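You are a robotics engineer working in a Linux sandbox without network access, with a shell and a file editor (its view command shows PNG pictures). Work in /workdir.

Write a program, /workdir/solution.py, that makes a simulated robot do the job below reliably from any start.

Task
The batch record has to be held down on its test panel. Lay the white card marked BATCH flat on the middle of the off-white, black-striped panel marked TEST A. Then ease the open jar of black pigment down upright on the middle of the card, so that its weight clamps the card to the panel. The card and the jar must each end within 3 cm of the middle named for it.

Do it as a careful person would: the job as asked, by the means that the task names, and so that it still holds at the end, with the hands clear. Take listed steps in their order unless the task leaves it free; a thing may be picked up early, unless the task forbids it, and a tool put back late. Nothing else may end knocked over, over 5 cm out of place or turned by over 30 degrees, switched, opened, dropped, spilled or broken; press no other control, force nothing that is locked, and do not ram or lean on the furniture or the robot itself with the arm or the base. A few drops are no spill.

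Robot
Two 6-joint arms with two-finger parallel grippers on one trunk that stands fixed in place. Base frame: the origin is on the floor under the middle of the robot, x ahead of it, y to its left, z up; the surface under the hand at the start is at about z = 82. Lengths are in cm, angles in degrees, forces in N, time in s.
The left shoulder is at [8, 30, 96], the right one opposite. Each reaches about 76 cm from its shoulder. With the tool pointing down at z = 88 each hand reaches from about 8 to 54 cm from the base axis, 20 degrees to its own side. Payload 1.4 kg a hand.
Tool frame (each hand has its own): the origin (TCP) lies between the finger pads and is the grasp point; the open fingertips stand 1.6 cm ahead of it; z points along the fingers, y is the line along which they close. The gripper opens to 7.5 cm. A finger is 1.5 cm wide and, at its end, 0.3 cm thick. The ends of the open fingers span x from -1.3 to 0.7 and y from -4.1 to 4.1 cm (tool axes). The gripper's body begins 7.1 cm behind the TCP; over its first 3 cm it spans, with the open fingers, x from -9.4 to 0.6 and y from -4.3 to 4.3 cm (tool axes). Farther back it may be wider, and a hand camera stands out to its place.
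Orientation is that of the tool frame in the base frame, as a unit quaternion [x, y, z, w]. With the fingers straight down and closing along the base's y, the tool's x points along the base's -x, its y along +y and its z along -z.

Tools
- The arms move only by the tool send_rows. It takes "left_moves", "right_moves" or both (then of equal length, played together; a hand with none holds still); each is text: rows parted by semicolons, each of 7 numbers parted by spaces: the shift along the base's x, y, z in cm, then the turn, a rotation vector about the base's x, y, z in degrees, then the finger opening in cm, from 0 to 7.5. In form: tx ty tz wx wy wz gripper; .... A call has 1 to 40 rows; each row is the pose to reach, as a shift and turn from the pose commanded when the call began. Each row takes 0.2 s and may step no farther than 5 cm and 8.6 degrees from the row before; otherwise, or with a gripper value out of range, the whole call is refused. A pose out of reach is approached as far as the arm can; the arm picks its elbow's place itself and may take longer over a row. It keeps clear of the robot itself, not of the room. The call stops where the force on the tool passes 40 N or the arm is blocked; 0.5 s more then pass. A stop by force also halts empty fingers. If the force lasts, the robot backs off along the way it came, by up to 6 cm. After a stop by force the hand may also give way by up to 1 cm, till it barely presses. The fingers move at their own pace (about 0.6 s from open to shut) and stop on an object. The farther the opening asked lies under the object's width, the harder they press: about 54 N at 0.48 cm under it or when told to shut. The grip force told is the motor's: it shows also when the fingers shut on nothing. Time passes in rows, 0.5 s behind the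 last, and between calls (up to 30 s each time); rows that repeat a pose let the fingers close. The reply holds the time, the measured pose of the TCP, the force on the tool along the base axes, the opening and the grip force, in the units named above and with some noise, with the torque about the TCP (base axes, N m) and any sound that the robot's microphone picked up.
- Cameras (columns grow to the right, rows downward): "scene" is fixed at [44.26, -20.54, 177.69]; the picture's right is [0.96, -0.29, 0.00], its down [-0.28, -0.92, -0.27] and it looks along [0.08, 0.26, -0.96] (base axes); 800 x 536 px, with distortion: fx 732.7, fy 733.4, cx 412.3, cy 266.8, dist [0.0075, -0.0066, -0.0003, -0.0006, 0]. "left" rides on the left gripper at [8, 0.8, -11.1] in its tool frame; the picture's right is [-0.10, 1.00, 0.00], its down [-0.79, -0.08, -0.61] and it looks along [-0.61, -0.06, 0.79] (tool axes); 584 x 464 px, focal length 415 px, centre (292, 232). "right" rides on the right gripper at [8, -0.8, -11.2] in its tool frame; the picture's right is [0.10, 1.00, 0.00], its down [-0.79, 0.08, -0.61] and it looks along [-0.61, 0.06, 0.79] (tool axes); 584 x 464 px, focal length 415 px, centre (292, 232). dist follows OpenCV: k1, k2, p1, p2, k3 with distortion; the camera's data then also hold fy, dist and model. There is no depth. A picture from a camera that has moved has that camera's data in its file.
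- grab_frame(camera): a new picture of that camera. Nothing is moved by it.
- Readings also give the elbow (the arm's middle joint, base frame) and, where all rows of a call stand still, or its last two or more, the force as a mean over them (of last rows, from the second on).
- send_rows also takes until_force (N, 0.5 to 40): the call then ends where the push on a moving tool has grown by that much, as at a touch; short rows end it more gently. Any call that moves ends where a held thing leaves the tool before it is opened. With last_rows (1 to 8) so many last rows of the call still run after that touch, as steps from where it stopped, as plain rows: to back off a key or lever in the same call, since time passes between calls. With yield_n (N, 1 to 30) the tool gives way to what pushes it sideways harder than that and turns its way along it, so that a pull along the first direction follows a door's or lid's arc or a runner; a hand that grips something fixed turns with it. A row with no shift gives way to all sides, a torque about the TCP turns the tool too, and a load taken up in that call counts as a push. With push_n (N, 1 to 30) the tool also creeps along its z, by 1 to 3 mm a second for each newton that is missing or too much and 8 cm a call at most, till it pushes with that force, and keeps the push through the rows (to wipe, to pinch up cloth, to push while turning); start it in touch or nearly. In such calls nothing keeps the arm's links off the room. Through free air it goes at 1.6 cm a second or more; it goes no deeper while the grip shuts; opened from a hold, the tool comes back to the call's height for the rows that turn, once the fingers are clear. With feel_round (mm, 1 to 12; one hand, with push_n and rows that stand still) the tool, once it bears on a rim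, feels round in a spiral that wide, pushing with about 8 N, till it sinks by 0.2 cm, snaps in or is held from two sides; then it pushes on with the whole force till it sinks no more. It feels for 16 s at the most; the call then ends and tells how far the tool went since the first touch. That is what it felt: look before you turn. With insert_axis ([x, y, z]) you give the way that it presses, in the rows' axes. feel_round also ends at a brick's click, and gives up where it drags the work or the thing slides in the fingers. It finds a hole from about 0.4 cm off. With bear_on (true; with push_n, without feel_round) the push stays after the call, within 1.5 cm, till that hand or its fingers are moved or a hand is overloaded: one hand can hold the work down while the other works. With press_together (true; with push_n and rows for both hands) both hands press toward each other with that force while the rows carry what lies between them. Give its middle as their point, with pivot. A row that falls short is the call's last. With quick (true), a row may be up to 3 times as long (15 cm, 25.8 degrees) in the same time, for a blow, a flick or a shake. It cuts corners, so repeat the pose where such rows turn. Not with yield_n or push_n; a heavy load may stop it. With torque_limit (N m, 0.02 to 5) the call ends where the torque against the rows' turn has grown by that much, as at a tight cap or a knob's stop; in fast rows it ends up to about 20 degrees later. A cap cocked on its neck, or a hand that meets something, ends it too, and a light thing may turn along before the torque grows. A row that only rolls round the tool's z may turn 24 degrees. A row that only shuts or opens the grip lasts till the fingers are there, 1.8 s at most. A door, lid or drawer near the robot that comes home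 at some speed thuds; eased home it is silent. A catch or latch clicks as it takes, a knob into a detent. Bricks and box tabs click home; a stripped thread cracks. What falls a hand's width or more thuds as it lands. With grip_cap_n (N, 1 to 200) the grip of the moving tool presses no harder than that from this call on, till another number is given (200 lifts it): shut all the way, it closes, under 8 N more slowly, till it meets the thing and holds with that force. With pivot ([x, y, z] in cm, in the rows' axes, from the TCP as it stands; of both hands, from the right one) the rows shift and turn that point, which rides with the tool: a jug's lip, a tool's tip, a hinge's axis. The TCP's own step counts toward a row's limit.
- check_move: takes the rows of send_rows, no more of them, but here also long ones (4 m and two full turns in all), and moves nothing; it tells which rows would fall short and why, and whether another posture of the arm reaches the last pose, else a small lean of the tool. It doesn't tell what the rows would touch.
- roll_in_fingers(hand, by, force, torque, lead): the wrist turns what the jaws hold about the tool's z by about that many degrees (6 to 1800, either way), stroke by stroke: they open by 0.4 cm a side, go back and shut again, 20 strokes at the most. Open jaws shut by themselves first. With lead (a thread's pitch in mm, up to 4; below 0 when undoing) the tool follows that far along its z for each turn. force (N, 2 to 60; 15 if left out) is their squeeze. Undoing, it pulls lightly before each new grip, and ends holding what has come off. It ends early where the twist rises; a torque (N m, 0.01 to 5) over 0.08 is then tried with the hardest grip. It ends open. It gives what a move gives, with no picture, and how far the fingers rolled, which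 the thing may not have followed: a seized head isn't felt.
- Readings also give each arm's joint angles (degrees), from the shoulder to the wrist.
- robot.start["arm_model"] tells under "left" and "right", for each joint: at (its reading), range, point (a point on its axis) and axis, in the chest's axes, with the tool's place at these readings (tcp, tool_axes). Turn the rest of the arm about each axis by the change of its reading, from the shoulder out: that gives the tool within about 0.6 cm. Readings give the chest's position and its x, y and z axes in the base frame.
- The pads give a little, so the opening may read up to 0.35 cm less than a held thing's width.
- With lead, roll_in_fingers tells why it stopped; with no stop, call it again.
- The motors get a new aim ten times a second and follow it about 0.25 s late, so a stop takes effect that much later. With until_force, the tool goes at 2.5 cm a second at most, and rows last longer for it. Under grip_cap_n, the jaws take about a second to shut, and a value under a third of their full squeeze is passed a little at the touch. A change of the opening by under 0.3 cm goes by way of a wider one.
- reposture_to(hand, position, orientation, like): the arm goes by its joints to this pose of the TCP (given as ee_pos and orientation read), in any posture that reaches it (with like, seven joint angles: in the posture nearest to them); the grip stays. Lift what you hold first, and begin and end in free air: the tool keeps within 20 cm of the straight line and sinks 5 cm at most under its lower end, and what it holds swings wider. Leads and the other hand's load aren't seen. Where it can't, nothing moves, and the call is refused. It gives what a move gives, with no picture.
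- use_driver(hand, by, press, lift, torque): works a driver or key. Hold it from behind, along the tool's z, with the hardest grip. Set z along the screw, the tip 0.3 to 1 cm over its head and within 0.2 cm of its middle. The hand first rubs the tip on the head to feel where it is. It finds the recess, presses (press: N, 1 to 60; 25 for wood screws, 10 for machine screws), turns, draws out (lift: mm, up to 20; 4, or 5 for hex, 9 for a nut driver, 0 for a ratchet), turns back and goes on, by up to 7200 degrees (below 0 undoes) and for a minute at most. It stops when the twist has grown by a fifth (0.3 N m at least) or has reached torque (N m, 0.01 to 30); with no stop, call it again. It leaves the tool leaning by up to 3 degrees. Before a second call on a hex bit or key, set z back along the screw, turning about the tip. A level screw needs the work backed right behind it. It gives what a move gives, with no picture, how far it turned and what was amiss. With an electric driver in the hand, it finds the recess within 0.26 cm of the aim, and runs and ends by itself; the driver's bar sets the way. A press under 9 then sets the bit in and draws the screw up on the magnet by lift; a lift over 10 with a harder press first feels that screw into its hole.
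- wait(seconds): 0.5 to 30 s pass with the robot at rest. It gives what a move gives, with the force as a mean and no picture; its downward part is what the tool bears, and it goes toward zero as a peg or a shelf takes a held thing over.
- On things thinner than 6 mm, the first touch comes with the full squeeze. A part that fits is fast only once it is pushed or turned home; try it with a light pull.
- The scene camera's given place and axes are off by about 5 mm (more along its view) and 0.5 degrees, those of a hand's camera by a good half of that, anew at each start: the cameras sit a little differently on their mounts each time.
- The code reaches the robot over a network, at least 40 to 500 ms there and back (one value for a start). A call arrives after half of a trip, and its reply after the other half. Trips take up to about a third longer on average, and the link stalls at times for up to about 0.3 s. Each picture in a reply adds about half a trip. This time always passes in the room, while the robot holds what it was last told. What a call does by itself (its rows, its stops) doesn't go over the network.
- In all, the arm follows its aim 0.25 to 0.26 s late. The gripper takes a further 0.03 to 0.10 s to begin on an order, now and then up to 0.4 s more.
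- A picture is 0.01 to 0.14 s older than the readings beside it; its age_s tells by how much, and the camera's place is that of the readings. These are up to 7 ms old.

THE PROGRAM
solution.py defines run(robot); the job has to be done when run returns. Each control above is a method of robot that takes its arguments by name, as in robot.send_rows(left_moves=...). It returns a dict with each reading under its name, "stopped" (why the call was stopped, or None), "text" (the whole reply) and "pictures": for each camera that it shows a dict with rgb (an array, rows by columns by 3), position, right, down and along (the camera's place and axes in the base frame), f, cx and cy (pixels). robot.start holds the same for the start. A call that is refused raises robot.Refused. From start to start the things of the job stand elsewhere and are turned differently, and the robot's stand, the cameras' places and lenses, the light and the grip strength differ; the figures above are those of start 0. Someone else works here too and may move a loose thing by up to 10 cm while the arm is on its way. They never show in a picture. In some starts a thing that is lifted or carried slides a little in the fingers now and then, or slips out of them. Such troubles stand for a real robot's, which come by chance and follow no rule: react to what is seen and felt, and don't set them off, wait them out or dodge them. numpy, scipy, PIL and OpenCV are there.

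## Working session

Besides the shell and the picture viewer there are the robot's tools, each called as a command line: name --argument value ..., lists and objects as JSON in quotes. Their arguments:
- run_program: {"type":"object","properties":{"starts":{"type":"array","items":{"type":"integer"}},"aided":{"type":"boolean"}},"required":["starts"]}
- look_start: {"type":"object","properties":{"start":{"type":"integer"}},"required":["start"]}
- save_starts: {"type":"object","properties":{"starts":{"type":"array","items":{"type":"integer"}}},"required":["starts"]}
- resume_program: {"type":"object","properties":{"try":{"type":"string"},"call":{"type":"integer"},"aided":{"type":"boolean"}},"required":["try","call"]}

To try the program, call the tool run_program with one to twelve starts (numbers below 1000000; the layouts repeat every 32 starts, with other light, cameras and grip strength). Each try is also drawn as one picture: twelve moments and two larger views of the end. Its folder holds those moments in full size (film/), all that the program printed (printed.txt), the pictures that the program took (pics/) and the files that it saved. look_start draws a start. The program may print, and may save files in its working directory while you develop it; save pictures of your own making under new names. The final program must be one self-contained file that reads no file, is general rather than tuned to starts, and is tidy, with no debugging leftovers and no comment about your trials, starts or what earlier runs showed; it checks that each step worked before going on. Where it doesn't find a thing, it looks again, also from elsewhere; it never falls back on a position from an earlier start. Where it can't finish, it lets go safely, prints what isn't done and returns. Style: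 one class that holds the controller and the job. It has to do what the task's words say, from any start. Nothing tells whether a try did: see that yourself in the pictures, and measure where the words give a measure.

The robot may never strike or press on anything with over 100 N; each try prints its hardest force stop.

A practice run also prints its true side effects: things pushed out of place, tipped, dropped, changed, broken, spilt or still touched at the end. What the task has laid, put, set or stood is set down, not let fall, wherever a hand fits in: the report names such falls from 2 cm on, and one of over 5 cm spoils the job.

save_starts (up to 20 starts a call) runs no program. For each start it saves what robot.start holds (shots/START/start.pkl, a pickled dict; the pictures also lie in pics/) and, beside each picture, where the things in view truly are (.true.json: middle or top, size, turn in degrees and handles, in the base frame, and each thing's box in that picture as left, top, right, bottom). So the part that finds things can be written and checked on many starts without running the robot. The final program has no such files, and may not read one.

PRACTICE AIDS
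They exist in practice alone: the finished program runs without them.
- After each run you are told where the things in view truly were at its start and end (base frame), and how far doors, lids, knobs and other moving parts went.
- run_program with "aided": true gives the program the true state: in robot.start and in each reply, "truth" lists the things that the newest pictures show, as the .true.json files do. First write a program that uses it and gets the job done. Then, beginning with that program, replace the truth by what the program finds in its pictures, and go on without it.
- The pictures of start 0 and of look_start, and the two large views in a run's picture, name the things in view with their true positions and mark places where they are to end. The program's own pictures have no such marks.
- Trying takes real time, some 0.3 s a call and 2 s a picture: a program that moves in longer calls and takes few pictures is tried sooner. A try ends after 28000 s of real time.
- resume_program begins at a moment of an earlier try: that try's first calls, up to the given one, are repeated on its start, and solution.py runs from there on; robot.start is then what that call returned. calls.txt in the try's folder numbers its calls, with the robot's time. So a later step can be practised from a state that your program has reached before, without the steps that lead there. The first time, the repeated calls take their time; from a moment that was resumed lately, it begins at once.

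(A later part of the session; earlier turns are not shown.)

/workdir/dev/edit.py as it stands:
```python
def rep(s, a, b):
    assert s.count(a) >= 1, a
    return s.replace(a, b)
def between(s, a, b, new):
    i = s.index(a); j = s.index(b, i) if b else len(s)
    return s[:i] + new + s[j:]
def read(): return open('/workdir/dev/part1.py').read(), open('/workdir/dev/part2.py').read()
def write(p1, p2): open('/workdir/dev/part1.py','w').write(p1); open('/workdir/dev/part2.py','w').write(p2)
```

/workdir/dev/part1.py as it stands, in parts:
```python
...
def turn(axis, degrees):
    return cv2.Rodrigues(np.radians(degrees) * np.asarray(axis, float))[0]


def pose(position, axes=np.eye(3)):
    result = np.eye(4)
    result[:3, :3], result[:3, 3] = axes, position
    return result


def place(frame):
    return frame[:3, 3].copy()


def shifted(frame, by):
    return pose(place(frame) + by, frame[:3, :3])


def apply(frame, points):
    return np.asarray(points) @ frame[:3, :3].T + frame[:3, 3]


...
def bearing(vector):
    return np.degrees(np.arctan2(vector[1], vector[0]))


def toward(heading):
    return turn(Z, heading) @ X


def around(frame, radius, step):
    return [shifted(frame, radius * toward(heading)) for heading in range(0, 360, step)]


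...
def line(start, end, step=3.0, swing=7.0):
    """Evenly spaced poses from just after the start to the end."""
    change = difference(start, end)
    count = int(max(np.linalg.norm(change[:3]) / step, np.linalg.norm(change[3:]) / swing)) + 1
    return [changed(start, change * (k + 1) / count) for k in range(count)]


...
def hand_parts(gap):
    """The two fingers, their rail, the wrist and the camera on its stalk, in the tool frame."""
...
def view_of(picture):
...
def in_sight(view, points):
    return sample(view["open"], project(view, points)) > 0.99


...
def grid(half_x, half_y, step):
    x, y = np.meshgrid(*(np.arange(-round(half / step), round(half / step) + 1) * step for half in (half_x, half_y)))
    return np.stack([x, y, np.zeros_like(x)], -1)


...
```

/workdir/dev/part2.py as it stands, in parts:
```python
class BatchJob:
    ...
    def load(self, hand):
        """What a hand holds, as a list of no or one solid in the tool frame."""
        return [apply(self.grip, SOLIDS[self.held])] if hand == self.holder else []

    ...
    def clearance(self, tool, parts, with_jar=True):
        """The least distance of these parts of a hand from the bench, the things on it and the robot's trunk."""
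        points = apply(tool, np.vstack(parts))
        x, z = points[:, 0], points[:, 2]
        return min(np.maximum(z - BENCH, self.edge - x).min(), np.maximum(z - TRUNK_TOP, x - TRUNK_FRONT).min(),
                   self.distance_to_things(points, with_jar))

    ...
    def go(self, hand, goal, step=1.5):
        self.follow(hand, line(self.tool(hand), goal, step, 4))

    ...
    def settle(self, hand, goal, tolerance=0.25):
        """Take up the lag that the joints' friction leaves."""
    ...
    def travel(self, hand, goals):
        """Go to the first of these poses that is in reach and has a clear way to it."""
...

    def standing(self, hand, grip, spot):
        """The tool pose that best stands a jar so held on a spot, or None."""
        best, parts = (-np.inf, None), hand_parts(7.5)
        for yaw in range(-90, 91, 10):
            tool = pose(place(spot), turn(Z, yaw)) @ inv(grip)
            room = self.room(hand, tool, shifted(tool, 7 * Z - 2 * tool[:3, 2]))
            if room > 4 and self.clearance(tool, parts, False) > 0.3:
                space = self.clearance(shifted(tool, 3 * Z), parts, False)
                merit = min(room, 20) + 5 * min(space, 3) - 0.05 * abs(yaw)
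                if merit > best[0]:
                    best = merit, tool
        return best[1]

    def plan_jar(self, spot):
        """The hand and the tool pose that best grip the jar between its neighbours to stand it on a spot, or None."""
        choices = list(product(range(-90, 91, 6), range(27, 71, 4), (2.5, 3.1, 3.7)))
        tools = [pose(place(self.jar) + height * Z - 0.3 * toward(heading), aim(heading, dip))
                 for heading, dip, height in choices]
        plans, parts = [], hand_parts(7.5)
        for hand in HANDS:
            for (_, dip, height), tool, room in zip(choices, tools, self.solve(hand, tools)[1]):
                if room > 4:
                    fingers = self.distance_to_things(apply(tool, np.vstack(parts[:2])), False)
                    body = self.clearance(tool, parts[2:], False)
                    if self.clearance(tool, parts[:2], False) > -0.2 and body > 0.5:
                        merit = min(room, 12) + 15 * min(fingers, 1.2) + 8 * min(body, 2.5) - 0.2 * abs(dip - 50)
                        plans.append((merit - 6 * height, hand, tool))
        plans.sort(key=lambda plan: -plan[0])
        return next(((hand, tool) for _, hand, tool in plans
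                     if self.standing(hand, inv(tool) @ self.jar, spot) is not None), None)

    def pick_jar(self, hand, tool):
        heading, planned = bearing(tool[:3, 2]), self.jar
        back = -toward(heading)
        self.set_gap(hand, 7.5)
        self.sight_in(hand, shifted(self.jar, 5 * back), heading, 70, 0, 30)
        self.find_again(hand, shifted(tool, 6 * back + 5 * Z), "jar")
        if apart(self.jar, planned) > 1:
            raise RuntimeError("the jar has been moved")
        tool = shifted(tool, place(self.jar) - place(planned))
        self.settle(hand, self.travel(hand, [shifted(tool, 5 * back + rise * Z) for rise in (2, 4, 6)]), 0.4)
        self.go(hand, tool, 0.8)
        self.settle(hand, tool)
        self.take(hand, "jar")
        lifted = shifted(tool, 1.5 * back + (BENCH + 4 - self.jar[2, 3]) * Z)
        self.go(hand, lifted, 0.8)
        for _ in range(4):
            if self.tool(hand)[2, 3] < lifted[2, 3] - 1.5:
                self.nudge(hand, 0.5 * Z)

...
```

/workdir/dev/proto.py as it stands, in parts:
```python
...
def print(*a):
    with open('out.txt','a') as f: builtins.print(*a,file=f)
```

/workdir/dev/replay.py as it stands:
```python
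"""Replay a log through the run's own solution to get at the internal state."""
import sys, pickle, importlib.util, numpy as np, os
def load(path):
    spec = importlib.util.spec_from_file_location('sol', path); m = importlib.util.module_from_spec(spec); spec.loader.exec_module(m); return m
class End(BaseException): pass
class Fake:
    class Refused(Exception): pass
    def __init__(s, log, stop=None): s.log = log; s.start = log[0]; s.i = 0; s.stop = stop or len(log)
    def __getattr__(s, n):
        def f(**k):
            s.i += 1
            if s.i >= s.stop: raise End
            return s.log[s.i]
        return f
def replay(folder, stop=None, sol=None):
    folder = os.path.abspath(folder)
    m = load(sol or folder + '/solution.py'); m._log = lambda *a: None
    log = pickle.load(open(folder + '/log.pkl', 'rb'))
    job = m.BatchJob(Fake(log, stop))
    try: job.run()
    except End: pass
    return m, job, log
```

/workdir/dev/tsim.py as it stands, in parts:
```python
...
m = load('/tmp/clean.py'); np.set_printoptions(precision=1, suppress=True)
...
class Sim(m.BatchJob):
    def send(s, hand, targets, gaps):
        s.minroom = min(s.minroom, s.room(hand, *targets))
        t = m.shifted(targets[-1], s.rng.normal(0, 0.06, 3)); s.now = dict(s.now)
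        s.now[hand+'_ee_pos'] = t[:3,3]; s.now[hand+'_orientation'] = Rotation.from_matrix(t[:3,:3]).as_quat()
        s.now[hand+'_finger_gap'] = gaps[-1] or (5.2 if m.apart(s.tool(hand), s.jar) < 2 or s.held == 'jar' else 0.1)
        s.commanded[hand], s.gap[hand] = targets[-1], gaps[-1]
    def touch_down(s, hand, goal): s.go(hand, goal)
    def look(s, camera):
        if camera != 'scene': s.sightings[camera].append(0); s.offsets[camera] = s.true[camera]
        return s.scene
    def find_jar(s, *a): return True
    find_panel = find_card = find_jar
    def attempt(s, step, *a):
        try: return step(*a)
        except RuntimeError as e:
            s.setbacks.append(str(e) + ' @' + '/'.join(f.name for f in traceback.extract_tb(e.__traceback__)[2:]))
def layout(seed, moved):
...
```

```bash
cd /workdir; sed -i 's/^    find_panel = find_card = find_jar/    find_panel = find_card = check_pinch = find_jar/' dev/tsim.py; python3 dev/tsim.py 0 150 0 > /tmp/o.txt; tail -1 /tmp/o.txt; wc -l /tmp/o.txt; cut -c1-190 /tmp/o.txt | head -24
```

```text
150 1
5 /tmp/o.txt
4 ok card[63.  7.] jar[ 70.1 -15.2] panel[55.9 19.3]@-47 room 4 ['the jar cannot be stood there from this grip @jar_step/plan_standing', 'the right hand has no clear way @jar_step/stand_jar/
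13 FAIL card[53. -3.] jar[ 60.1 -25.2] panel[62.6 -4.3]@-179 room 8 ['the right hand has no clear way @jar_step/stand_jar/travel', 'the jar cannot be stood there from this grip @jar_step/pla
59 ok card[63. 12.] jar[ 70.1 -10.2] panel[ 49.3 -34.2]@-44 room -0 []
138 ok card[63. 17.] jar[70.1 -5.2] panel[54.6 -1.6]@-119 room -1 []
150 1
```

```bash
cd /workdir/dev && python3 - <<'E'
from edit import *
p1,p2=read()
p2=between(p2,"    def standing(","    def plan_jar(",'''    def standing(self, hand, grip, spot, margin=0.3):
        """The tool pose that best stands a jar so held on a spot, with this margin round the open hand, or None."""
        best, parts = (-np.inf, None), hand_parts(7.5)
        for yaw in range(-90, 91, 10):
            tool = pose(place(spot), turn(Z, yaw)) @ inv(grip)
            room = self.room(hand, tool, shifted(tool, 3 * Z), shifted(tool, 7 * Z - 2 * tool[:3, 2]))
            if room > 4 + margin and self.clearance(tool, parts, False) > -0.5:
                space = self.clearance(shifted(tool, 3 * Z), parts, False)
                body = self.clearance(tool, parts[2:], False)
                merit = min(room, 20) + 5 * min(space, 3) - 0.05 * abs(yaw)
                if space > margin and body > 0.3 and merit > best[0]:
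                    best = merit, tool
        return best[1]

''')
p2=rep(p2,"""        return next(((hand, tool) for _, hand, tool in plans
                     if self.standing(hand, inv(tool) @ self.jar, spot) is not None), None)""","""        return next(((hand, tool) for margin, among in ((2, plans[:20]), (1.3, plans)) for _, hand, tool in among
                     if self.standing(hand, inv(tool) @ self.jar, spot, margin) is not None), None)""")
write(p1,p2)
E
cd /workdir; python3 dev/tsim.py 0 200 0 > /tmp/o.txt; cut -c1-250 /tmp/o.txt | tail -12;  python3 dev/tsim.py 200 400 1 > /tmp/o.txt; cut -c1-250 /tmp/o.txt | tail -24
```

```text
13 FAIL card[53. -3.] jar[ 60.1 -25.2] panel[62.6 -4.3]@-179 room 8 []
59 ok card[63. 12.] jar[ 70.1 -10.2] panel[ 49.3 -34.2]@-44 room -0 []
138 ok card[63. 17.] jar[70.1 -5.2] panel[54.6 -1.6]@-119 room -1 []
200 1
246 FAIL card[58.  2.] jar[ 61.5 -11.6] panel[ 47.4 -41. ]@149 room 8 ['the right hand has no clear way @jar_step/pick_jar/travel']
249 FAIL card[53. -3.] jar[ 52.1 -28.1] panel[ 41.9 -25.1]@-19 room 5 ['the right hand has no clear way @jar_step/pick_jar/travel']
273 FAIL card[53. 12.] jar[64.4 -2.2] panel[ 43.  -31.8]@135 room 3 ['the left hand has no clear way @jar_step/pick_jar/travel']
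286 FAIL card[58.  7.] jar[ 65.1 -15.2] panel[ 43.6 -39.1]@131 room 8 ['the right hand has no clear way @card_step/lay_card/find_again/look_past/travel']
294 FAIL card[53. -3.] jar[ 59.8 -16.2] panel[ 43.  -26.5]@-24 room 8 ['the right hand has no clear way @jar_step/pick_jar/travel']
308 ok card[65.  21.4] jar[70.1 -5.2] panel[ 55.6 -14.4]@153 room -1 []
324 FAIL card[58.  7.] jar[67.  -5.8] panel[ 50.4 -17.9]@-143 room 0 ['the right hand has no clear way @jar_step/pick_jar/travel']
339 FAIL card[53.  2.] jar[ 63.4 -11.8] panel[59.5 16.5]@30 room 8 ['the left hand has no clear way @jar_step/pick_jar/travel']
352 FAIL card[58. 17.] jar[65.1 -5.2] panel[ 41.9 -38.7]@-68 room 8 ['the right hand has no clear way @card_step/lay_card/find_again/look_past/travel']
384 FAIL card[53.  7.] jar[ 52.  -18.7] panel[63.1 -2.6]@-82 room 8 ['the right hand has no clear way @jar_step/pick_jar/travel']
391 ok card[63. 22.] jar[70.1 -0.2] panel[ 58.  -32.3]@-88 room -4 []
398 ok card[58.7 11.6] jar[70.1 -5.2] panel[ 50.2 -12.3]@-70 room -1 []
200 9
```

```bash
cd /workdir/dev && python3 - <<'E'
from edit import *
p1,p2=read()
p2=rep(p2,"    def plan_jar(",'''    def way_in(self, hand, tool):
        """A pose from which the open hand can go straight to this grip on the jar, or None."""
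        for back, rise in ((5, 2), (5, 4), (4, 6), (2, 7), (0, 7), (-2, 7)):
            before, parts = shifted(tool, rise * Z - back * toward(bearing(tool[:3, 2]))), hand_parts(7.5)
            if (self.room(hand, before) > 5 and self.clearance(before, parts) > 1.5
                    and all(self.clearance(step, parts, False) > -0.2 for step in line(before, tool, 1.5))):
                return before
        return None

    def plan_jar(''')
p2=rep(p2,'''"""The hand and the tool pose that best grip the jar between its neighbours to stand it on a spot, or None."""''','''"""The hand, way in and tool pose that best grip the jar among its neighbours to stand it on a spot."""''')
p2=between(p2,"        return next(((hand, tool) for margin","        heading, planned =",'''        for margin, among in ((2, plans[:20]), (1.3, plans)):
            for _, hand, tool in among:
                before = self.way_in(hand, tool)
                if before is not None and self.standing(hand, inv(tool) @ self.jar, spot, margin) is not None:
                    return hand, before, tool
        return None

    def pick_jar(self, hand, before, tool):
''')
p2=between(p2,"        tool = shifted(tool, place(self.jar) - place(planned))","        self.go(hand, tool, 0.8)","""        before, tool = (shifted(each, place(self.jar) - place(planned)) for each in (before, tool))
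        self.settle(hand, self.travel(hand, [before, shifted(before, 2 * Z), *around(before, 1, 90)]), 0.4)
""")
write(p1,p2)
E
cd /workdir; python3 dev/tsim.py 200 400 1 > /tmp/o.txt; cut -c1-250 /tmp/o.txt | tail -14; cat > dev/t1.py <<'E'
from tsim import *
import glob, json
for k in (286,352):
    rng, sh, card, jar, panel, e = layout(k,1)
    v = m.view_of(pickle.load(open(f'shots/{k % 22}/start.pkl','rb'))['pictures']['scene'])
    print(v['pose'][:3,3], m.in_sight(v, m.apply(panel, m.grid(5,7,1))).mean())
# margin (cm) of each thing from the border of the scene picture
out=[]
for d in sorted(glob.glob('shots/*')):
    v = m.view_of(pickle.load(open(d + '/start.pkl', 'rb'))['pictures']['scene'])
    from tplan import LAY
    L = LAY[int(d[6:])%32]; row=[]
    for p in ((L[0],L[1],93.7),(L[2],L[3],82.6),(L[0]+7.1,L[1]-22.2,85)):
        g = m.grid(40,40,1); bad = ~m.in_sight(v, g+p); row.append(np.linalg.norm(g[bad],axis=1).min(initial=40))
    out.append(row)
print(np.percentile(out,[0,5,25,50],axis=0))
E
python3 dev/t1.py
```

```text
286 FAIL card[58.  7.] jar[ 65.1 -15.2] panel[ 43.6 -39.1]@131 room 8 ['the right hand has no clear way @card_step/lay_card/find_again/look_past/travel']
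308 ok card[65.  21.4] jar[70.1 -5.2] panel[ 55.6 -14.4]@153 room -1 []
352 FAIL card[58. 17.] jar[65.1 -5.2] panel[ 41.9 -38.7]@-68 room 8 ['the right hand has no clear way @card_step/lay_card/find_again/look_past/travel']
384 FAIL card[53.  7.] jar[ 52.  -18.7] panel[63.1 -2.6]@-82 room 8 ['the right hand has no clear way @jar_step/pick_jar/travel']
391 ok card[63. 22.] jar[70.1 -0.2] panel[ 58.  -32.3]@-88 room -4 []
398 ok card[58.7 11.6] jar[70.1 -5.2] panel[ 50.2 -12.3]@-70 room -1 []
200 3
[ 44.3 -20.5 177.7] 0.0
[ 44.3 -20.5 177.7] 0.0
[[ 8.06 15.3  10.77]
 [ 9.22 19.02 13.5 ]
 [23.3  30.87 24.51]
 [30.08 34.21 33.64]]
```

```bash
cd /workdir && wc dev/part1.py dev/part2.py && cat dev/build.sh dev/hook.py && cat dev/part1.py
```

```text
  447  2787 20508 dev/part1.py
  815  4971 42113 dev/part2.py
 1262  7758 62621 total
cd /workdir; cat dev/part1.py dev/part2.py "$@" > solution.py; python3 -c "import solution"


# ---- development logging
import pickle, traceback, time
np.set_printoptions(precision=2, suppress=True, linewidth=200)
def _log(*a):
    with open('out.txt', 'a') as f: print(*a, file=f)
def _p(T): return None if T is None else f"{place(T)}@{bearing(T[:3,0]):.0f}"
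def _t(T): return f"{place(T)} h{bearing(T[:3,2]):.0f} d{-np.degrees(np.arcsin(T[2,2])):.0f} r{np.degrees(np.arctan2(T[2,1],-T[2,0])):.0f}"
def _wrap(name, fmt):
    f = getattr(BatchJob, name)
    def g(s, *a, **k):
        r = 'EXC'
        try:
            r = f(s, *a, **k); return r
        finally: _log(name, fmt(s, a, r))
    setattr(BatchJob, name, g)
def _who(): return '/'.join([f.name for f in traceback.extract_stack() if f.name not in ('g', '<lambda>', '_who', 'follow', 'run', 'attempt', 'advance', '<module>', '_run_code', '_run_module_as_main')][-3:])
_wrap('send', lambda s, a, r: f"{_who()} {s.now['time_s']} {a[0][0]} {_t(s.tool(a[0]))} lag{difference(s.commanded[a[0]], s.reading(a[0]))[:3]} gap {s.now[a[0]+'_finger_gap']} Fz {s.now[a[0]+'_wrist_force'][2]} {s.now['stopped'] or ''} { {k:v for k,v in s.now.items() if not k.startswith(('left','right','chest','t','pict','stopped'))} or ''}")
_wrap('calibrate', lambda s, a, r: f"{s.error(a[0], s.reading(a[0]))}")
_wrap('find_card', lambda s, a, r: f"{r} {_p(s.card)}")
_wrap('find_panel', lambda s, a, r: f"{r} {_p(s.panel)}")
_wrap('find_jar', lambda s, a, r: f"{r} {_p(s.jar)} {len(s.other_jars)}")
_ss = search_sheet
def search_sheet(*a, **k):
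    r = _ss(*a, **k); _log('   search', a[1], 'from', _p(a[2]), '->', _p(r[0][1]), np.array([x[0] for x in r[:3]])); return r
class _Tap:
    def __init__(s, robot): s.r = robot; s.start = robot.start; s.Refused = robot.Refused; s.log = [robot.start]
    def __getattr__(s, n):
        def f(**k):
            r = getattr(s.r, n)(**k); s.log.append(r)
            if n == 'grab_frame' and 'truth' in r:
                _log('   TRUTH', [(t['name'][:7], t['centre'], t.get('yaw'), t.get('tilt')) for t in r['truth'][:3]])
            return r
        return f
def run(robot):
    t = _Tap(robot)
    try: BatchJob(t).run()
    finally: pickle.dump(t.log, open('log.pkl', 'wb')); _log('cpu', time.process_time())
"""Lay the BATCH card on the TEST A panel, then stand the jar of black pigment on the card.

All places are kept in the base frame as the scene camera sees it. The arms' readings are tied to that
frame by matching the bench's grain between a hand camera and the scene camera.
"""
from functools import lru_cache
from itertools import chain, islice, product

import cv2
import numpy as np
from numpy.linalg import inv
from scipy.spatial.transform import Rotation

X, Y, Z = np.eye(3)
HANDS = {"left": 1, "right": -1}
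JOINTS = [0, 1, 3, 4, 5, 6]

# Sizes in cm.
BENCH = 82.0
CARD = np.array([12.7, 7.6, 0.2])
PANEL = np.array([10.0, 14.0, 0.6])
CARTON = np.array([7.5, 5.5, 11.5])
JAR_RADIUS, JAR_HEIGHT = 2.75, 4.7
TRUNK_FRONT, TRUNK_TOP = 16.0, 87.0
FINGERTIP = 1.6
GRIP_WIDTHS = {"card": (-0.5, 0.6), "jar": (3.8, 5.9)}
TOLERANCE = 2.2  # The 3 cm allowed, less what a measurement may be off by.

# Strokes of the printed letters, each in a box of 10 by 10.
GLYPHS = {
    "A": [[(0, 0), (5, 10), (10, 0)], [(2, 3), (8, 3)]],
    "B": [[(0, 5), (7, 5), (10, 4), (10, 1), (7, 0), (0, 0), (0, 10), (7, 10), (9, 9), (9, 6), (7, 5)]],
    "C": [[(10, 8), (7, 10), (3, 10), (0, 7), (0, 3), (3, 0), (7, 0), (10, 2)]],
    "E": [[(10, 10), (0, 10), (0, 0), (10, 0)], [(0, 5), (9, 5)]],
    "H": [[(0, 0), (0, 10)], [(10, 0), (10, 10)], [(0, 5), (10, 5)]],
    "S": [[(10, 8), (7, 10), (3, 10), (0, 8), (2, 6), (8, 4), (10, 2), (7, 0), (3, 0), (0, 2)]],
    "T": [[(0, 10), (10, 10)], [(5, 10), (5, 0)]],
}


# Geometry. Poses are 4 x 4 matrices; a flat thing's pose lies in the middle of its top face.

def unit(vectors):
    return vectors / (np.linalg.norm(vectors, axis=-1, keepdims=True) + 1e-12)


def turn(axis, degrees):
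    return cv2.Rodrigues(np.radians(degrees) * np.asarray(axis, float))[0]


def pose(position, axes=np.eye(3)):
    result = np.eye(4)
    result[:3, :3], result[:3, 3] = axes, position
    return result


def place(frame):
    return frame[:3, 3].copy()


def shifted(frame, by):
    return pose(place(frame) + by, frame[:3, :3])


def apply(frame, points):
    return np.asarray(points) @ frame[:3, :3].T + frame[:3, 3]


def apart(one, other):
    """Level distance between two poses."""
    return np.linalg.norm(one[:2, 3] - other[:2, 3])


def bearing(vector):
    return np.degrees(np.arctan2(vector[1], vector[0]))


def toward(heading):
    return turn(Z, heading) @ X


def around(frame, radius, step):
    return [shifted(frame, radius * toward(heading)) for heading in range(0, 360, step)]


def levelled(frame, height):
    return pose([*frame[:2, 3], height], turn(Z, bearing(frame[:3, 0])))


def aim(heading, dip, roll=0):
    """Tool axes for fingers that point along a heading and dip below the level."""
    return turn(Z, heading) @ turn(Y, dip + 90) @ turn(Z, roll)


def difference(start, end):
    """Shift (cm) and rotation vector (degrees) from one pose to another, as six numbers."""
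    spin = Rotation.from_matrix(end[:3, :3] @ start[:3, :3].T).as_rotvec(degrees=True)
    return np.concatenate([place(end) - place(start), spin])


def changed(frame, change):
    return pose(place(frame) + change[:3], turn(change[3:], 1) @ frame[:3, :3])


def line(start, end, step=3.0, swing=7.0):
    """Evenly spaced poses from just after the start to the end."""
    change = difference(start, end)
    count = int(max(np.linalg.norm(change[:3]) / step, np.linalg.norm(change[3:]) / swing)) + 1
    return [changed(start, change * (k + 1) / count) for k in range(count)]


def wedge(back, front):
    """Points through the solid between two rectangles, each given as (x0, x1, y0, y1, z)."""
    return np.array([(x, y, z) for x0, x1, y0, y1, z in np.linspace(back, front, 5)
                     for x in np.linspace(x0, x1, 5) for y in np.linspace(y0, y1, 3)])


def slab(size):
    sides = (-size[0] / 2, size[0] / 2, -size[1] / 2, size[1] / 2)
    return wedge((*sides, -size[2]), (*sides, 0))


def slab_distance(frame, size, points):
    beyond = abs(apply(inv(frame), points) + Z * size[2] / 2) - size / 2
    return np.linalg.norm(np.maximum(beyond, 0), axis=-1) + np.minimum(beyond.max(-1), 0)


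@lru_cache(maxsize=None)
def hand_parts(gap):
    """The two fingers, their rail, the wrist and the camera on its stalk, in the tool frame."""
    finger = wedge((-8, 0.7, gap / 2, gap / 2 + 2.6, -6.5), (-0.7, 0.7, gap / 2, gap / 2 + 0.3, FINGERTIP))
    return [finger, finger * (1, -1, 1),
            wedge((-9.4, 0.7, -4.6, 4.6, -9.3), (-9.4, 0.7, -4.4, 4.4, -7)),
            wedge((-9.5, -1, -3.5, 3.5, -24), (-9.5, -1, -3.5, 3.5, -9.3)),
            wedge((-1, 10.3, -2, 2, -13.3), (-1, 9.3, -2, 2, -11.4))]


SOLIDS = {"card": slab(CARD), "panel": slab(PANEL), "carton": slab(CARTON),
          "jar": np.array([JAR_RADIUS * toward(angle) + z * Z for angle in range(0, 360, 30) for z in (0, JAR_HEIGHT)])}
WORK = pose([55, 0, BENCH])  # The middle of the part of the bench that the arms reach; searches begin here.


# Kinematics, in the chest's frame.

def posture(model, angles):
    """The tool's pose and a point of each joint, for six joint angles."""
    frame, points = np.eye(4), []
    for joint, angle in zip(JOINTS, angles):
        point = np.array(model["point"][joint])
        spin = turn(model["axis"][joint], angle - model["at"][joint])
        frame = frame @ pose(point - spin @ point, spin)
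        points.append(apply(frame, point))
    return frame @ pose(model["tcp"], np.transpose(model["tool_axes"])), np.array(points)


def joint_angles(model, poses):
    """Joint angles for many tool poses, and how many degrees each keeps from the arm's limits."""
    point, axis, at, limits = (np.array(model[key])[JOINTS] for key in ("point", "axis", "at", "range"))
    rest = pose(model["tcp"], np.transpose(model["tool_axes"]))
    poses = np.concatenate([[rest], poses])
    centre = point[5] + axis[5] * (axis[5] @ (point[4] - point[5]))
    wrist = poses[:, :3] @ np.linalg.solve(rest, np.append(centre, 1)) - point[0]
    fingers, ahead = poses[:, :3, 2], unit(wrist * (1, 1, 0))
    side = np.cross(Z, ahead)
    hinge = unit(np.cross(side, fingers))
    # Three joints turn in one upright plane, whose points are written as complex numbers.
    plane = ahead + 1j * Z
    flat = (np.vstack([point[1:4], centre]) - point[0]) @ plane[0]
    upper, lower, link = np.diff(flat)
    slope = np.angle((fingers * plane).sum(1))
    span = (wrist * plane).sum(1) - link * np.exp(1j * (slope - slope[0])) - flat[0]
    cosine = (abs(span) ** 2 + abs(upper) ** 2 - abs(lower) ** 2) / (2 * abs(span) * abs(upper))
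    elbow = abs(upper) * np.exp(1j * (np.angle(span) + np.arccos(np.clip(cosine, -1, 1))))
    raw = np.degrees(np.column_stack([
        np.arctan2(ahead[:, 1], ahead[:, 0]), -np.angle(elbow), np.angle(elbow / (span - elbow)),
        np.angle(span - elbow) - slope, -np.arcsin(np.clip((fingers * side).sum(1), -1, 1)),
        np.arctan2(-(hinge * poses[:, :3, 1]).sum(1), (hinge * poses[:, :3, 0]).sum(1))]))
    signs = np.sign((axis * [Z, side[0], side[0], side[0], hinge[0], fingers[0]]).sum(1))
    middle = limits.mean(1)
    angles = (at + signs * (raw - raw[0]) - middle + 180) % 360 - 180 + middle
    room = np.minimum(angles - limits[:, 0], limits[:, 1] - angles).min(1)
    room = np.minimum(room, 8 * (abs(upper) + abs(lower) - abs(span)))
    return angles[1:], room[1:]


# Vision. A view is a picture with its camera; its "open" mask tells which pixels nothing hides.

def view_of(picture):
    axes = np.column_stack([picture["right"], picture["down"], picture["along"]])
    lens = np.array([[picture["f"], 0, picture["cx"] - 0.5],
                     [0, picture.get("fy", picture["f"]), picture["cy"] - 0.5], [0, 0, 1]])
    rgb = np.asarray(picture["rgb"], np.float32)
    return {"pose": pose(picture["position"], Rotation.from_matrix(axes).as_matrix()), "lens": lens,
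            "dist": np.asarray(picture.get("dist", np.zeros(5)), float),
            "rgb": rgb, "grey": rgb.mean(2), "open": np.ones(rgb.shape[:2], np.float32)}


def project(view, points):
    local = apply(inv(view["pose"]), points)
    x, y = (np.clip(local[..., k] / np.maximum(local[..., 2], 1e-3), -1.5, 1.5) for k in (0, 1))
    k1, k2, p1, p2, k3 = view["dist"]
    r = x * x + y * y
    gain = 1 + r * (k1 + r * (k2 + r * k3)) + 2 * (p1 * y + p2 * x)
    return np.stack([x * gain + p2 * r, y * gain + p1 * r], -1) * view["lens"].diagonal()[:2] + view["lens"][:2, 2]


def along_sight(view, frame, height):
    """The pose at another height that lies on the same line of sight."""
    sight = place(view["pose"]) - place(frame)
    return shifted(frame, sight * (height - frame[2, 3]) / sight[2])


def hiding(view, solids, margin=0):
    """The view without what these convex solids hide, and a margin of pixels round them."""
    mask = view["open"].copy()
    for points in solids:
        if (points - place(view["pose"])).dot(view["pose"][:3, 2]).max() < 1:
            continue
        outline = cv2.convexHull(np.round(project(view, points)).astype(np.int32))
        cv2.fillConvexPoly(mask, outline, 0)
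        cv2.polylines(mask, [outline], True, 0, 2 * margin + 1)
    return {**view, "open": mask}


def unhidden(view):
    return {**view, "open": np.ones_like(view["open"])}


def sample(image, pixels):
    return cv2.remap(image, pixels.astype(np.float32), None, cv2.INTER_LINEAR)


def in_sight(view, points):
    return sample(view["open"], project(view, points)) > 0.99


def blur(image, sigma):
    return cv2.GaussianBlur(image, (0, 0), sigma)


def softened(view, point, step):
    """The grey picture, blurred to suit samples that lie a step apart near this point."""
    return blur(view["grey"], 0.8 * step * view["lens"][0, 0] / np.linalg.norm(place(view["pose"]) - point))


def grid(half_x, half_y, step):
    x, y = np.meshgrid(*(np.arange(-round(half / step), round(half / step) + 1) * step for half in (half_x, half_y)))
    return np.stack([x, y, np.zeros_like(x)], -1)


def peaks(score, count, spacing):
    score = score.copy()
    for _ in range(count):
        lowest, value, _, (column, row) = cv2.minMaxLoc(score)
        yield value, row, column
        cv2.circle(score, (column, row), int(spacing), lowest, -1)


@lru_cache(maxsize=None)
def artwork(name, step):
    """Points on the face of the card or of a panel, and how light it is at each."""
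    size = PANEL if name.startswith("TEST") else CARD
    border = -0.4 if name == "BATCH" else 0.8
    points = grid(size[0] / 2 + border, size[1] / 2 + border, step)
    canvas = np.full((1001, 1001), 0.4, np.float32)

    def dots(corners):
        return [np.round(np.array(corners) * 50 + 500).astype(np.int32)]

    def band(half, low, high, shade):
        cv2.fillPoly(canvas, dots([(-half, low), (half, low), (half, high), (-half, high)]), shade)

    def write(word, edges, low, high, stroke):
        for letter, (left, right) in zip(word, edges):
            for part in GLYPHS[letter]:
                corners = np.array(part) / 10 * (right - left, high - low) + (left, low)
                cv2.polylines(canvas, dots(corners), False, 0.15, stroke)

    band(size[0] / 2, -size[1] / 2, size[1] / 2, 1.0)
    if name == "BATCH":
        write(name, [(-2.7, -1.92), (-1.55, -0.68), (-0.5, 0.28), (0.58, 1.45), (1.88, 2.66)], 1.65, 2.62, 11)
        for y in np.linspace(-2.47, 0.88, 5):
            band(5.6, y - 0.02, y + 0.02, 0.55)
    elif size is PANEL:
        last = (-0.85, -0.13) if name.endswith("A") else (-0.75, -0.2)
        write("TEST" + name[-1], [(-4.14, -3.48), (-3.25, -2.7), (-2.5, -1.92), (-1.75, -1.1), last], -6.25, -5.42, 5)
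        band(4.38, 1.3, 2.42, 0.1)
    return points, sample(blur(canvas, 50 * step), points[..., :2] * 50 + 500)


def detail(shades, weight, sigma):
    """A pattern without the slow changes that light and shadow make, as a vector of unit length."""
    weight = weight.astype(np.float32)
    level = blur(shades * weight, sigma) / (blur(weight, sigma) + 1e-6)
    return unit((weight * (shades / (level + 1e-3) - 1)).ravel())


def fit_sheet(view, name, guess, freedom=3):
    """A sheet's likeness and refined pose. Freedom 3 keeps it in its plane, 4 frees its height too."""
    def moved(change):
        x, y, yaw, z = np.pad(change, (0, 4 - freedom))
        return guess @ pose([x, y, z], turn(Z, 10 * yaw))

    def seen(change):
        return detail(sample(grey, project(view, apply(moved(change), points))), weight, sigma)

    sigma = 4 if name == "BATCH" else 8
    for step in (0.3, 0.15):
        points, face = artwork(name, step)
        grey, weight = softened(view, place(guess), step), in_sight(view, apply(guess, points))
        if weight[face < 0.8].mean() < 0.45:
            return 0.0, guess
        wanted, total = detail(face, weight, sigma), np.zeros(freedom)
        for _ in range(15):
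            slopes = np.array([seen(total + d) - seen(total - d) for d in 0.05 * np.eye(freedom)]) * 10
            update = np.linalg.solve(slopes @ slopes.T + 1e-4 * np.eye(freedom), slopes @ (wanted - seen(total)))
            total += update / max(1, abs(update).max())
            if abs(update).max() < 0.01:
                break
        score, guess = seen(total) @ wanted, moved(total)
    return score, guess


def correlate(image, weight, wanted):
    """How well a pattern fits at each place of a partly hidden image; a faint or mostly hidden fit counts less."""
    def total(values, pattern=np.ones_like(wanted)):
        return cv2.matchTemplate(values * weight, pattern, cv2.TM_CCORR)

    wanted = wanted - wanted.mean()
    count, shades, marks = total(1) + 1, total(image), total(1, wanted)
    shade_spread = np.maximum(total(image ** 2) - shades ** 2 / count, 0.08 * (wanted ** 2).sum())
    mark_spread = (total(1, wanted ** 2) - marks ** 2 / count + (wanted ** 2).sum()) / 2
    return (total(image, wanted) - shades * marks / count) / np.sqrt(shade_spread * mark_spread)


def search_sheet(view, name, plane, reach, freedom=3):
    """The best few fits of a sheet that lies about in a pose's plane, within reach of it."""
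    step, found = 0.3, []
    wanted, field = artwork(name, step)[1], grid(reach + 9, reach + 9, step)
    flat = sample(softened(view, place(plane), step), project(view, apply(plane, field))) / 200
    seen = in_sight(view, apply(plane, field)).astype(np.float32)
    if name == "BATCH":
        paper = np.maximum(cv2.morphologyEx(flat, cv2.MORPH_CLOSE, np.ones((7, 7))), np.median(view["grey"]) / 200)
        flat, wanted = flat / paper, wanted[1:-1, 1:-1]
    for yaw in range(0, 360, 8):
        spin = cv2.getRotationMatrix2D((len(flat) // 2,) * 2, yaw, 1)
        score = correlate(cv2.warpAffine(flat, spin, flat.shape), cv2.warpAffine(seen, spin, flat.shape), wanted)
        for value, row, column in peaks(score, 3, 4 / step):
            spot = field[row + wanted.shape[0] // 2, column + wanted.shape[1] // 2]
            found.append((value, plane @ pose(turn(Z, yaw) @ spot, turn(Z, yaw))))
    kept = [plane]
    for _, frame in sorted(found, key=lambda item: -item[0]):
        if len(kept) < 7 and all(np.linalg.norm(apply(frame, 4 * Y) - apply(other, 4 * Y)) > 2.5 for other in kept[1:]):
            kept.append(frame)
    return sorted((fit_sheet(view, name, frame, freedom) for frame in kept), key=lambda item: -item[0])


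def letter_lead(view, panel):
    """How much more a panel's last letter looks like an A than like a B."""
    points, wanted = artwork("TEST A", 0.08)
    shades = sample(view["grey"], project(view, apply(panel, points)))
    text = abs(points[..., 1] + 5.83) < 0.7
    word, letter = text & (abs(points[..., 0] + 2.7) < 1.7), text & (abs(points[..., 0] + 0.35) < 0.65)
    shades = max((np.roll(shades, by, (0, 1)) for by in product(range(-3, 4), repeat=2)),
                 key=lambda rolled: detail(rolled, word, 8) @ detail(wanted, word, 8))
    a, b = (unit(shades[letter] - shades[letter].mean()) @ unit(face[letter] - face[letter].mean())
            for face in (wanted, artwork("TEST B", 0.08)[1]))
    return a - b


def search_jars(view, plane, reach):
    """The upright jars on a pose's plane, within reach of it, darkest first: each one's foot and its pigment's colour."""
    step, height = 0.125, 3.1
    points = apply(plane, grid(reach, reach, step))
    rgb = sample(view["rgb"], project(view, points + height * Z))
    flat = np.sqrt(blur(rgb, 1.0))
    slope = cv2.Sobel(flat, cv2.CV_32F, 1, 0) + 1j * cv2.Sobel(flat, cv2.CV_32F, 0, 1)
    # Doubled angles make edges count alike from dark to light and from light to dark.
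    edges = (slope ** 2).sum(2) / ((abs(slope) ** 2).sum(2) + 3)
    offset = grid(2.8, 2.8, step) @ [1, 1j, 0]
    ring, disc = (abs(offset) > 1.7) & (abs(offset) < 2.8), abs(offset) < 1.1
    kernel = ring * np.exp(2j * np.angle(offset)) / ring.sum()
    roundness = cv2.filter2D(edges.real, -1, kernel.real) + cv2.filter2D(edges.imag, -1, kernel.imag)
    colour = cv2.filter2D(rgb, -1, disc / disc.sum())
    found = peaks(roundness * in_sight(view, points + height * Z), 60, 4.3 / step)
    jars = [(points[row, column], colour[row, column]) for value, row, column in found if value > 0.42]
    return sorted(jars, key=lambda jar: jar[1].max())


def grain(view, points, step):
    """The bench's pattern at a grid of points, whatever the light's level, and where it is well in sight."""
    flat = np.log(blur(sample(view["grey"], project(view, points)), 0.15 / step) + 15)
    seen = in_sight(view, points) & (unit(points - place(view["pose"]))[..., 2] < -0.3)
    weight = cv2.erode(seen.astype(np.float32), np.ones((5, 5)))
    return weight * (flat - blur(flat * weight, 1.0 / step) / (blur(weight, 1.0 / step) + 1e-6)), weight


def bench_edge(view):
    """The x of the bench's front edge: the line at which its coarse grain begins."""
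    step = 0.125
    points = grid(16, 30, step) + [33, 0, BENCH]
    pattern, seen = grain(view, points, step)
    coarseness = np.ma.median(np.ma.array(abs(pattern[6:] - pattern[:-6]), mask=seen[6:] * seen[:-6] == 0), 0)
    rise = np.convolve(np.log(coarseness.filled(coarseness.mean()) + 0.03), np.repeat([1, -1], 16), "valid")
    return points[0, rise.argmax() + 16, 0]


def match_grain(view, scene, reach):
    """Places on the bench in the scene picture, and the pixels of a hand's view that show the same grain."""
    step, half = 0.125, 18
    eye, along = place(view["pose"]), view["pose"][:3, 2]
    centre = eye + along * min((eye[2] - BENCH) / max(-along[2], 0.6), 40)
    points = grid(32, 32, step) + [centre[0], centre[1], BENCH]
    (near, near_open), (far, far_open) = grain(view, points, step), grain(scene, points, step)
    usable = cv2.blur(near_open * far_open, (2 * half + 1,) * 2) > 0.8
    edge, places, pixels = half + reach, [], []
    for row, column in product(range(edge, len(near) - edge, 13), repeat=2):
        if not usable[row, column]:
            continue
        score = cv2.matchTemplate(far[row - edge:row + edge + 1, column - edge:column + edge + 1],
                                  near[row - half:row + half + 1, column - half:column + half + 1],
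                                  cv2.TM_CCOEFF_NORMED)
        _, best, _, (u, v) = cv2.minMaxLoc(score)
        if best > 0.55 and min(u, v) > 0 and max(u, v) < 2 * reach:
            du, dv = ((c - a) / (4 * b - 2 * (a + c) + 1e-6)
                      for a, b, c in (score[v, u - 1:u + 2], score[v - 1:v + 2, u]))
            places.append(points[row, column] + step * np.array([u + du - reach, v + dv - reach, 0]))
            pixels.append(project(view, points[row, column]))
    return np.array(places), np.array(pixels)


def register(view, scene):
    """A hand camera's true pose, from the bench's grain, or None where too little of it matches."""
    for reach, needed in ((48, 7), (12, 12), (5, 25)):
        places, pixels = match_grain(view, scene, reach)
        if len(places) < needed:
            return None
        warp, agree = cv2.findHomography(pixels, places[:, :2], cv2.RANSAC, 0.1 + reach * 0.006)
        if warp is None or agree.sum() < needed:
            return None
        agree, inverse = agree.ravel() > 0, inv(view["pose"])
        _, spin, shift = cv2.solvePnP(places[agree], pixels[agree], view["lens"], view["dist"],
                                      cv2.Rodrigues(inverse[:3, :3].copy())[0], inverse[:3, 3:].copy(), True)
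        view = {**view, "pose": inv(pose(shift.ravel(), cv2.Rodrigues(spin)[0]))}
    return view["pose"]
```

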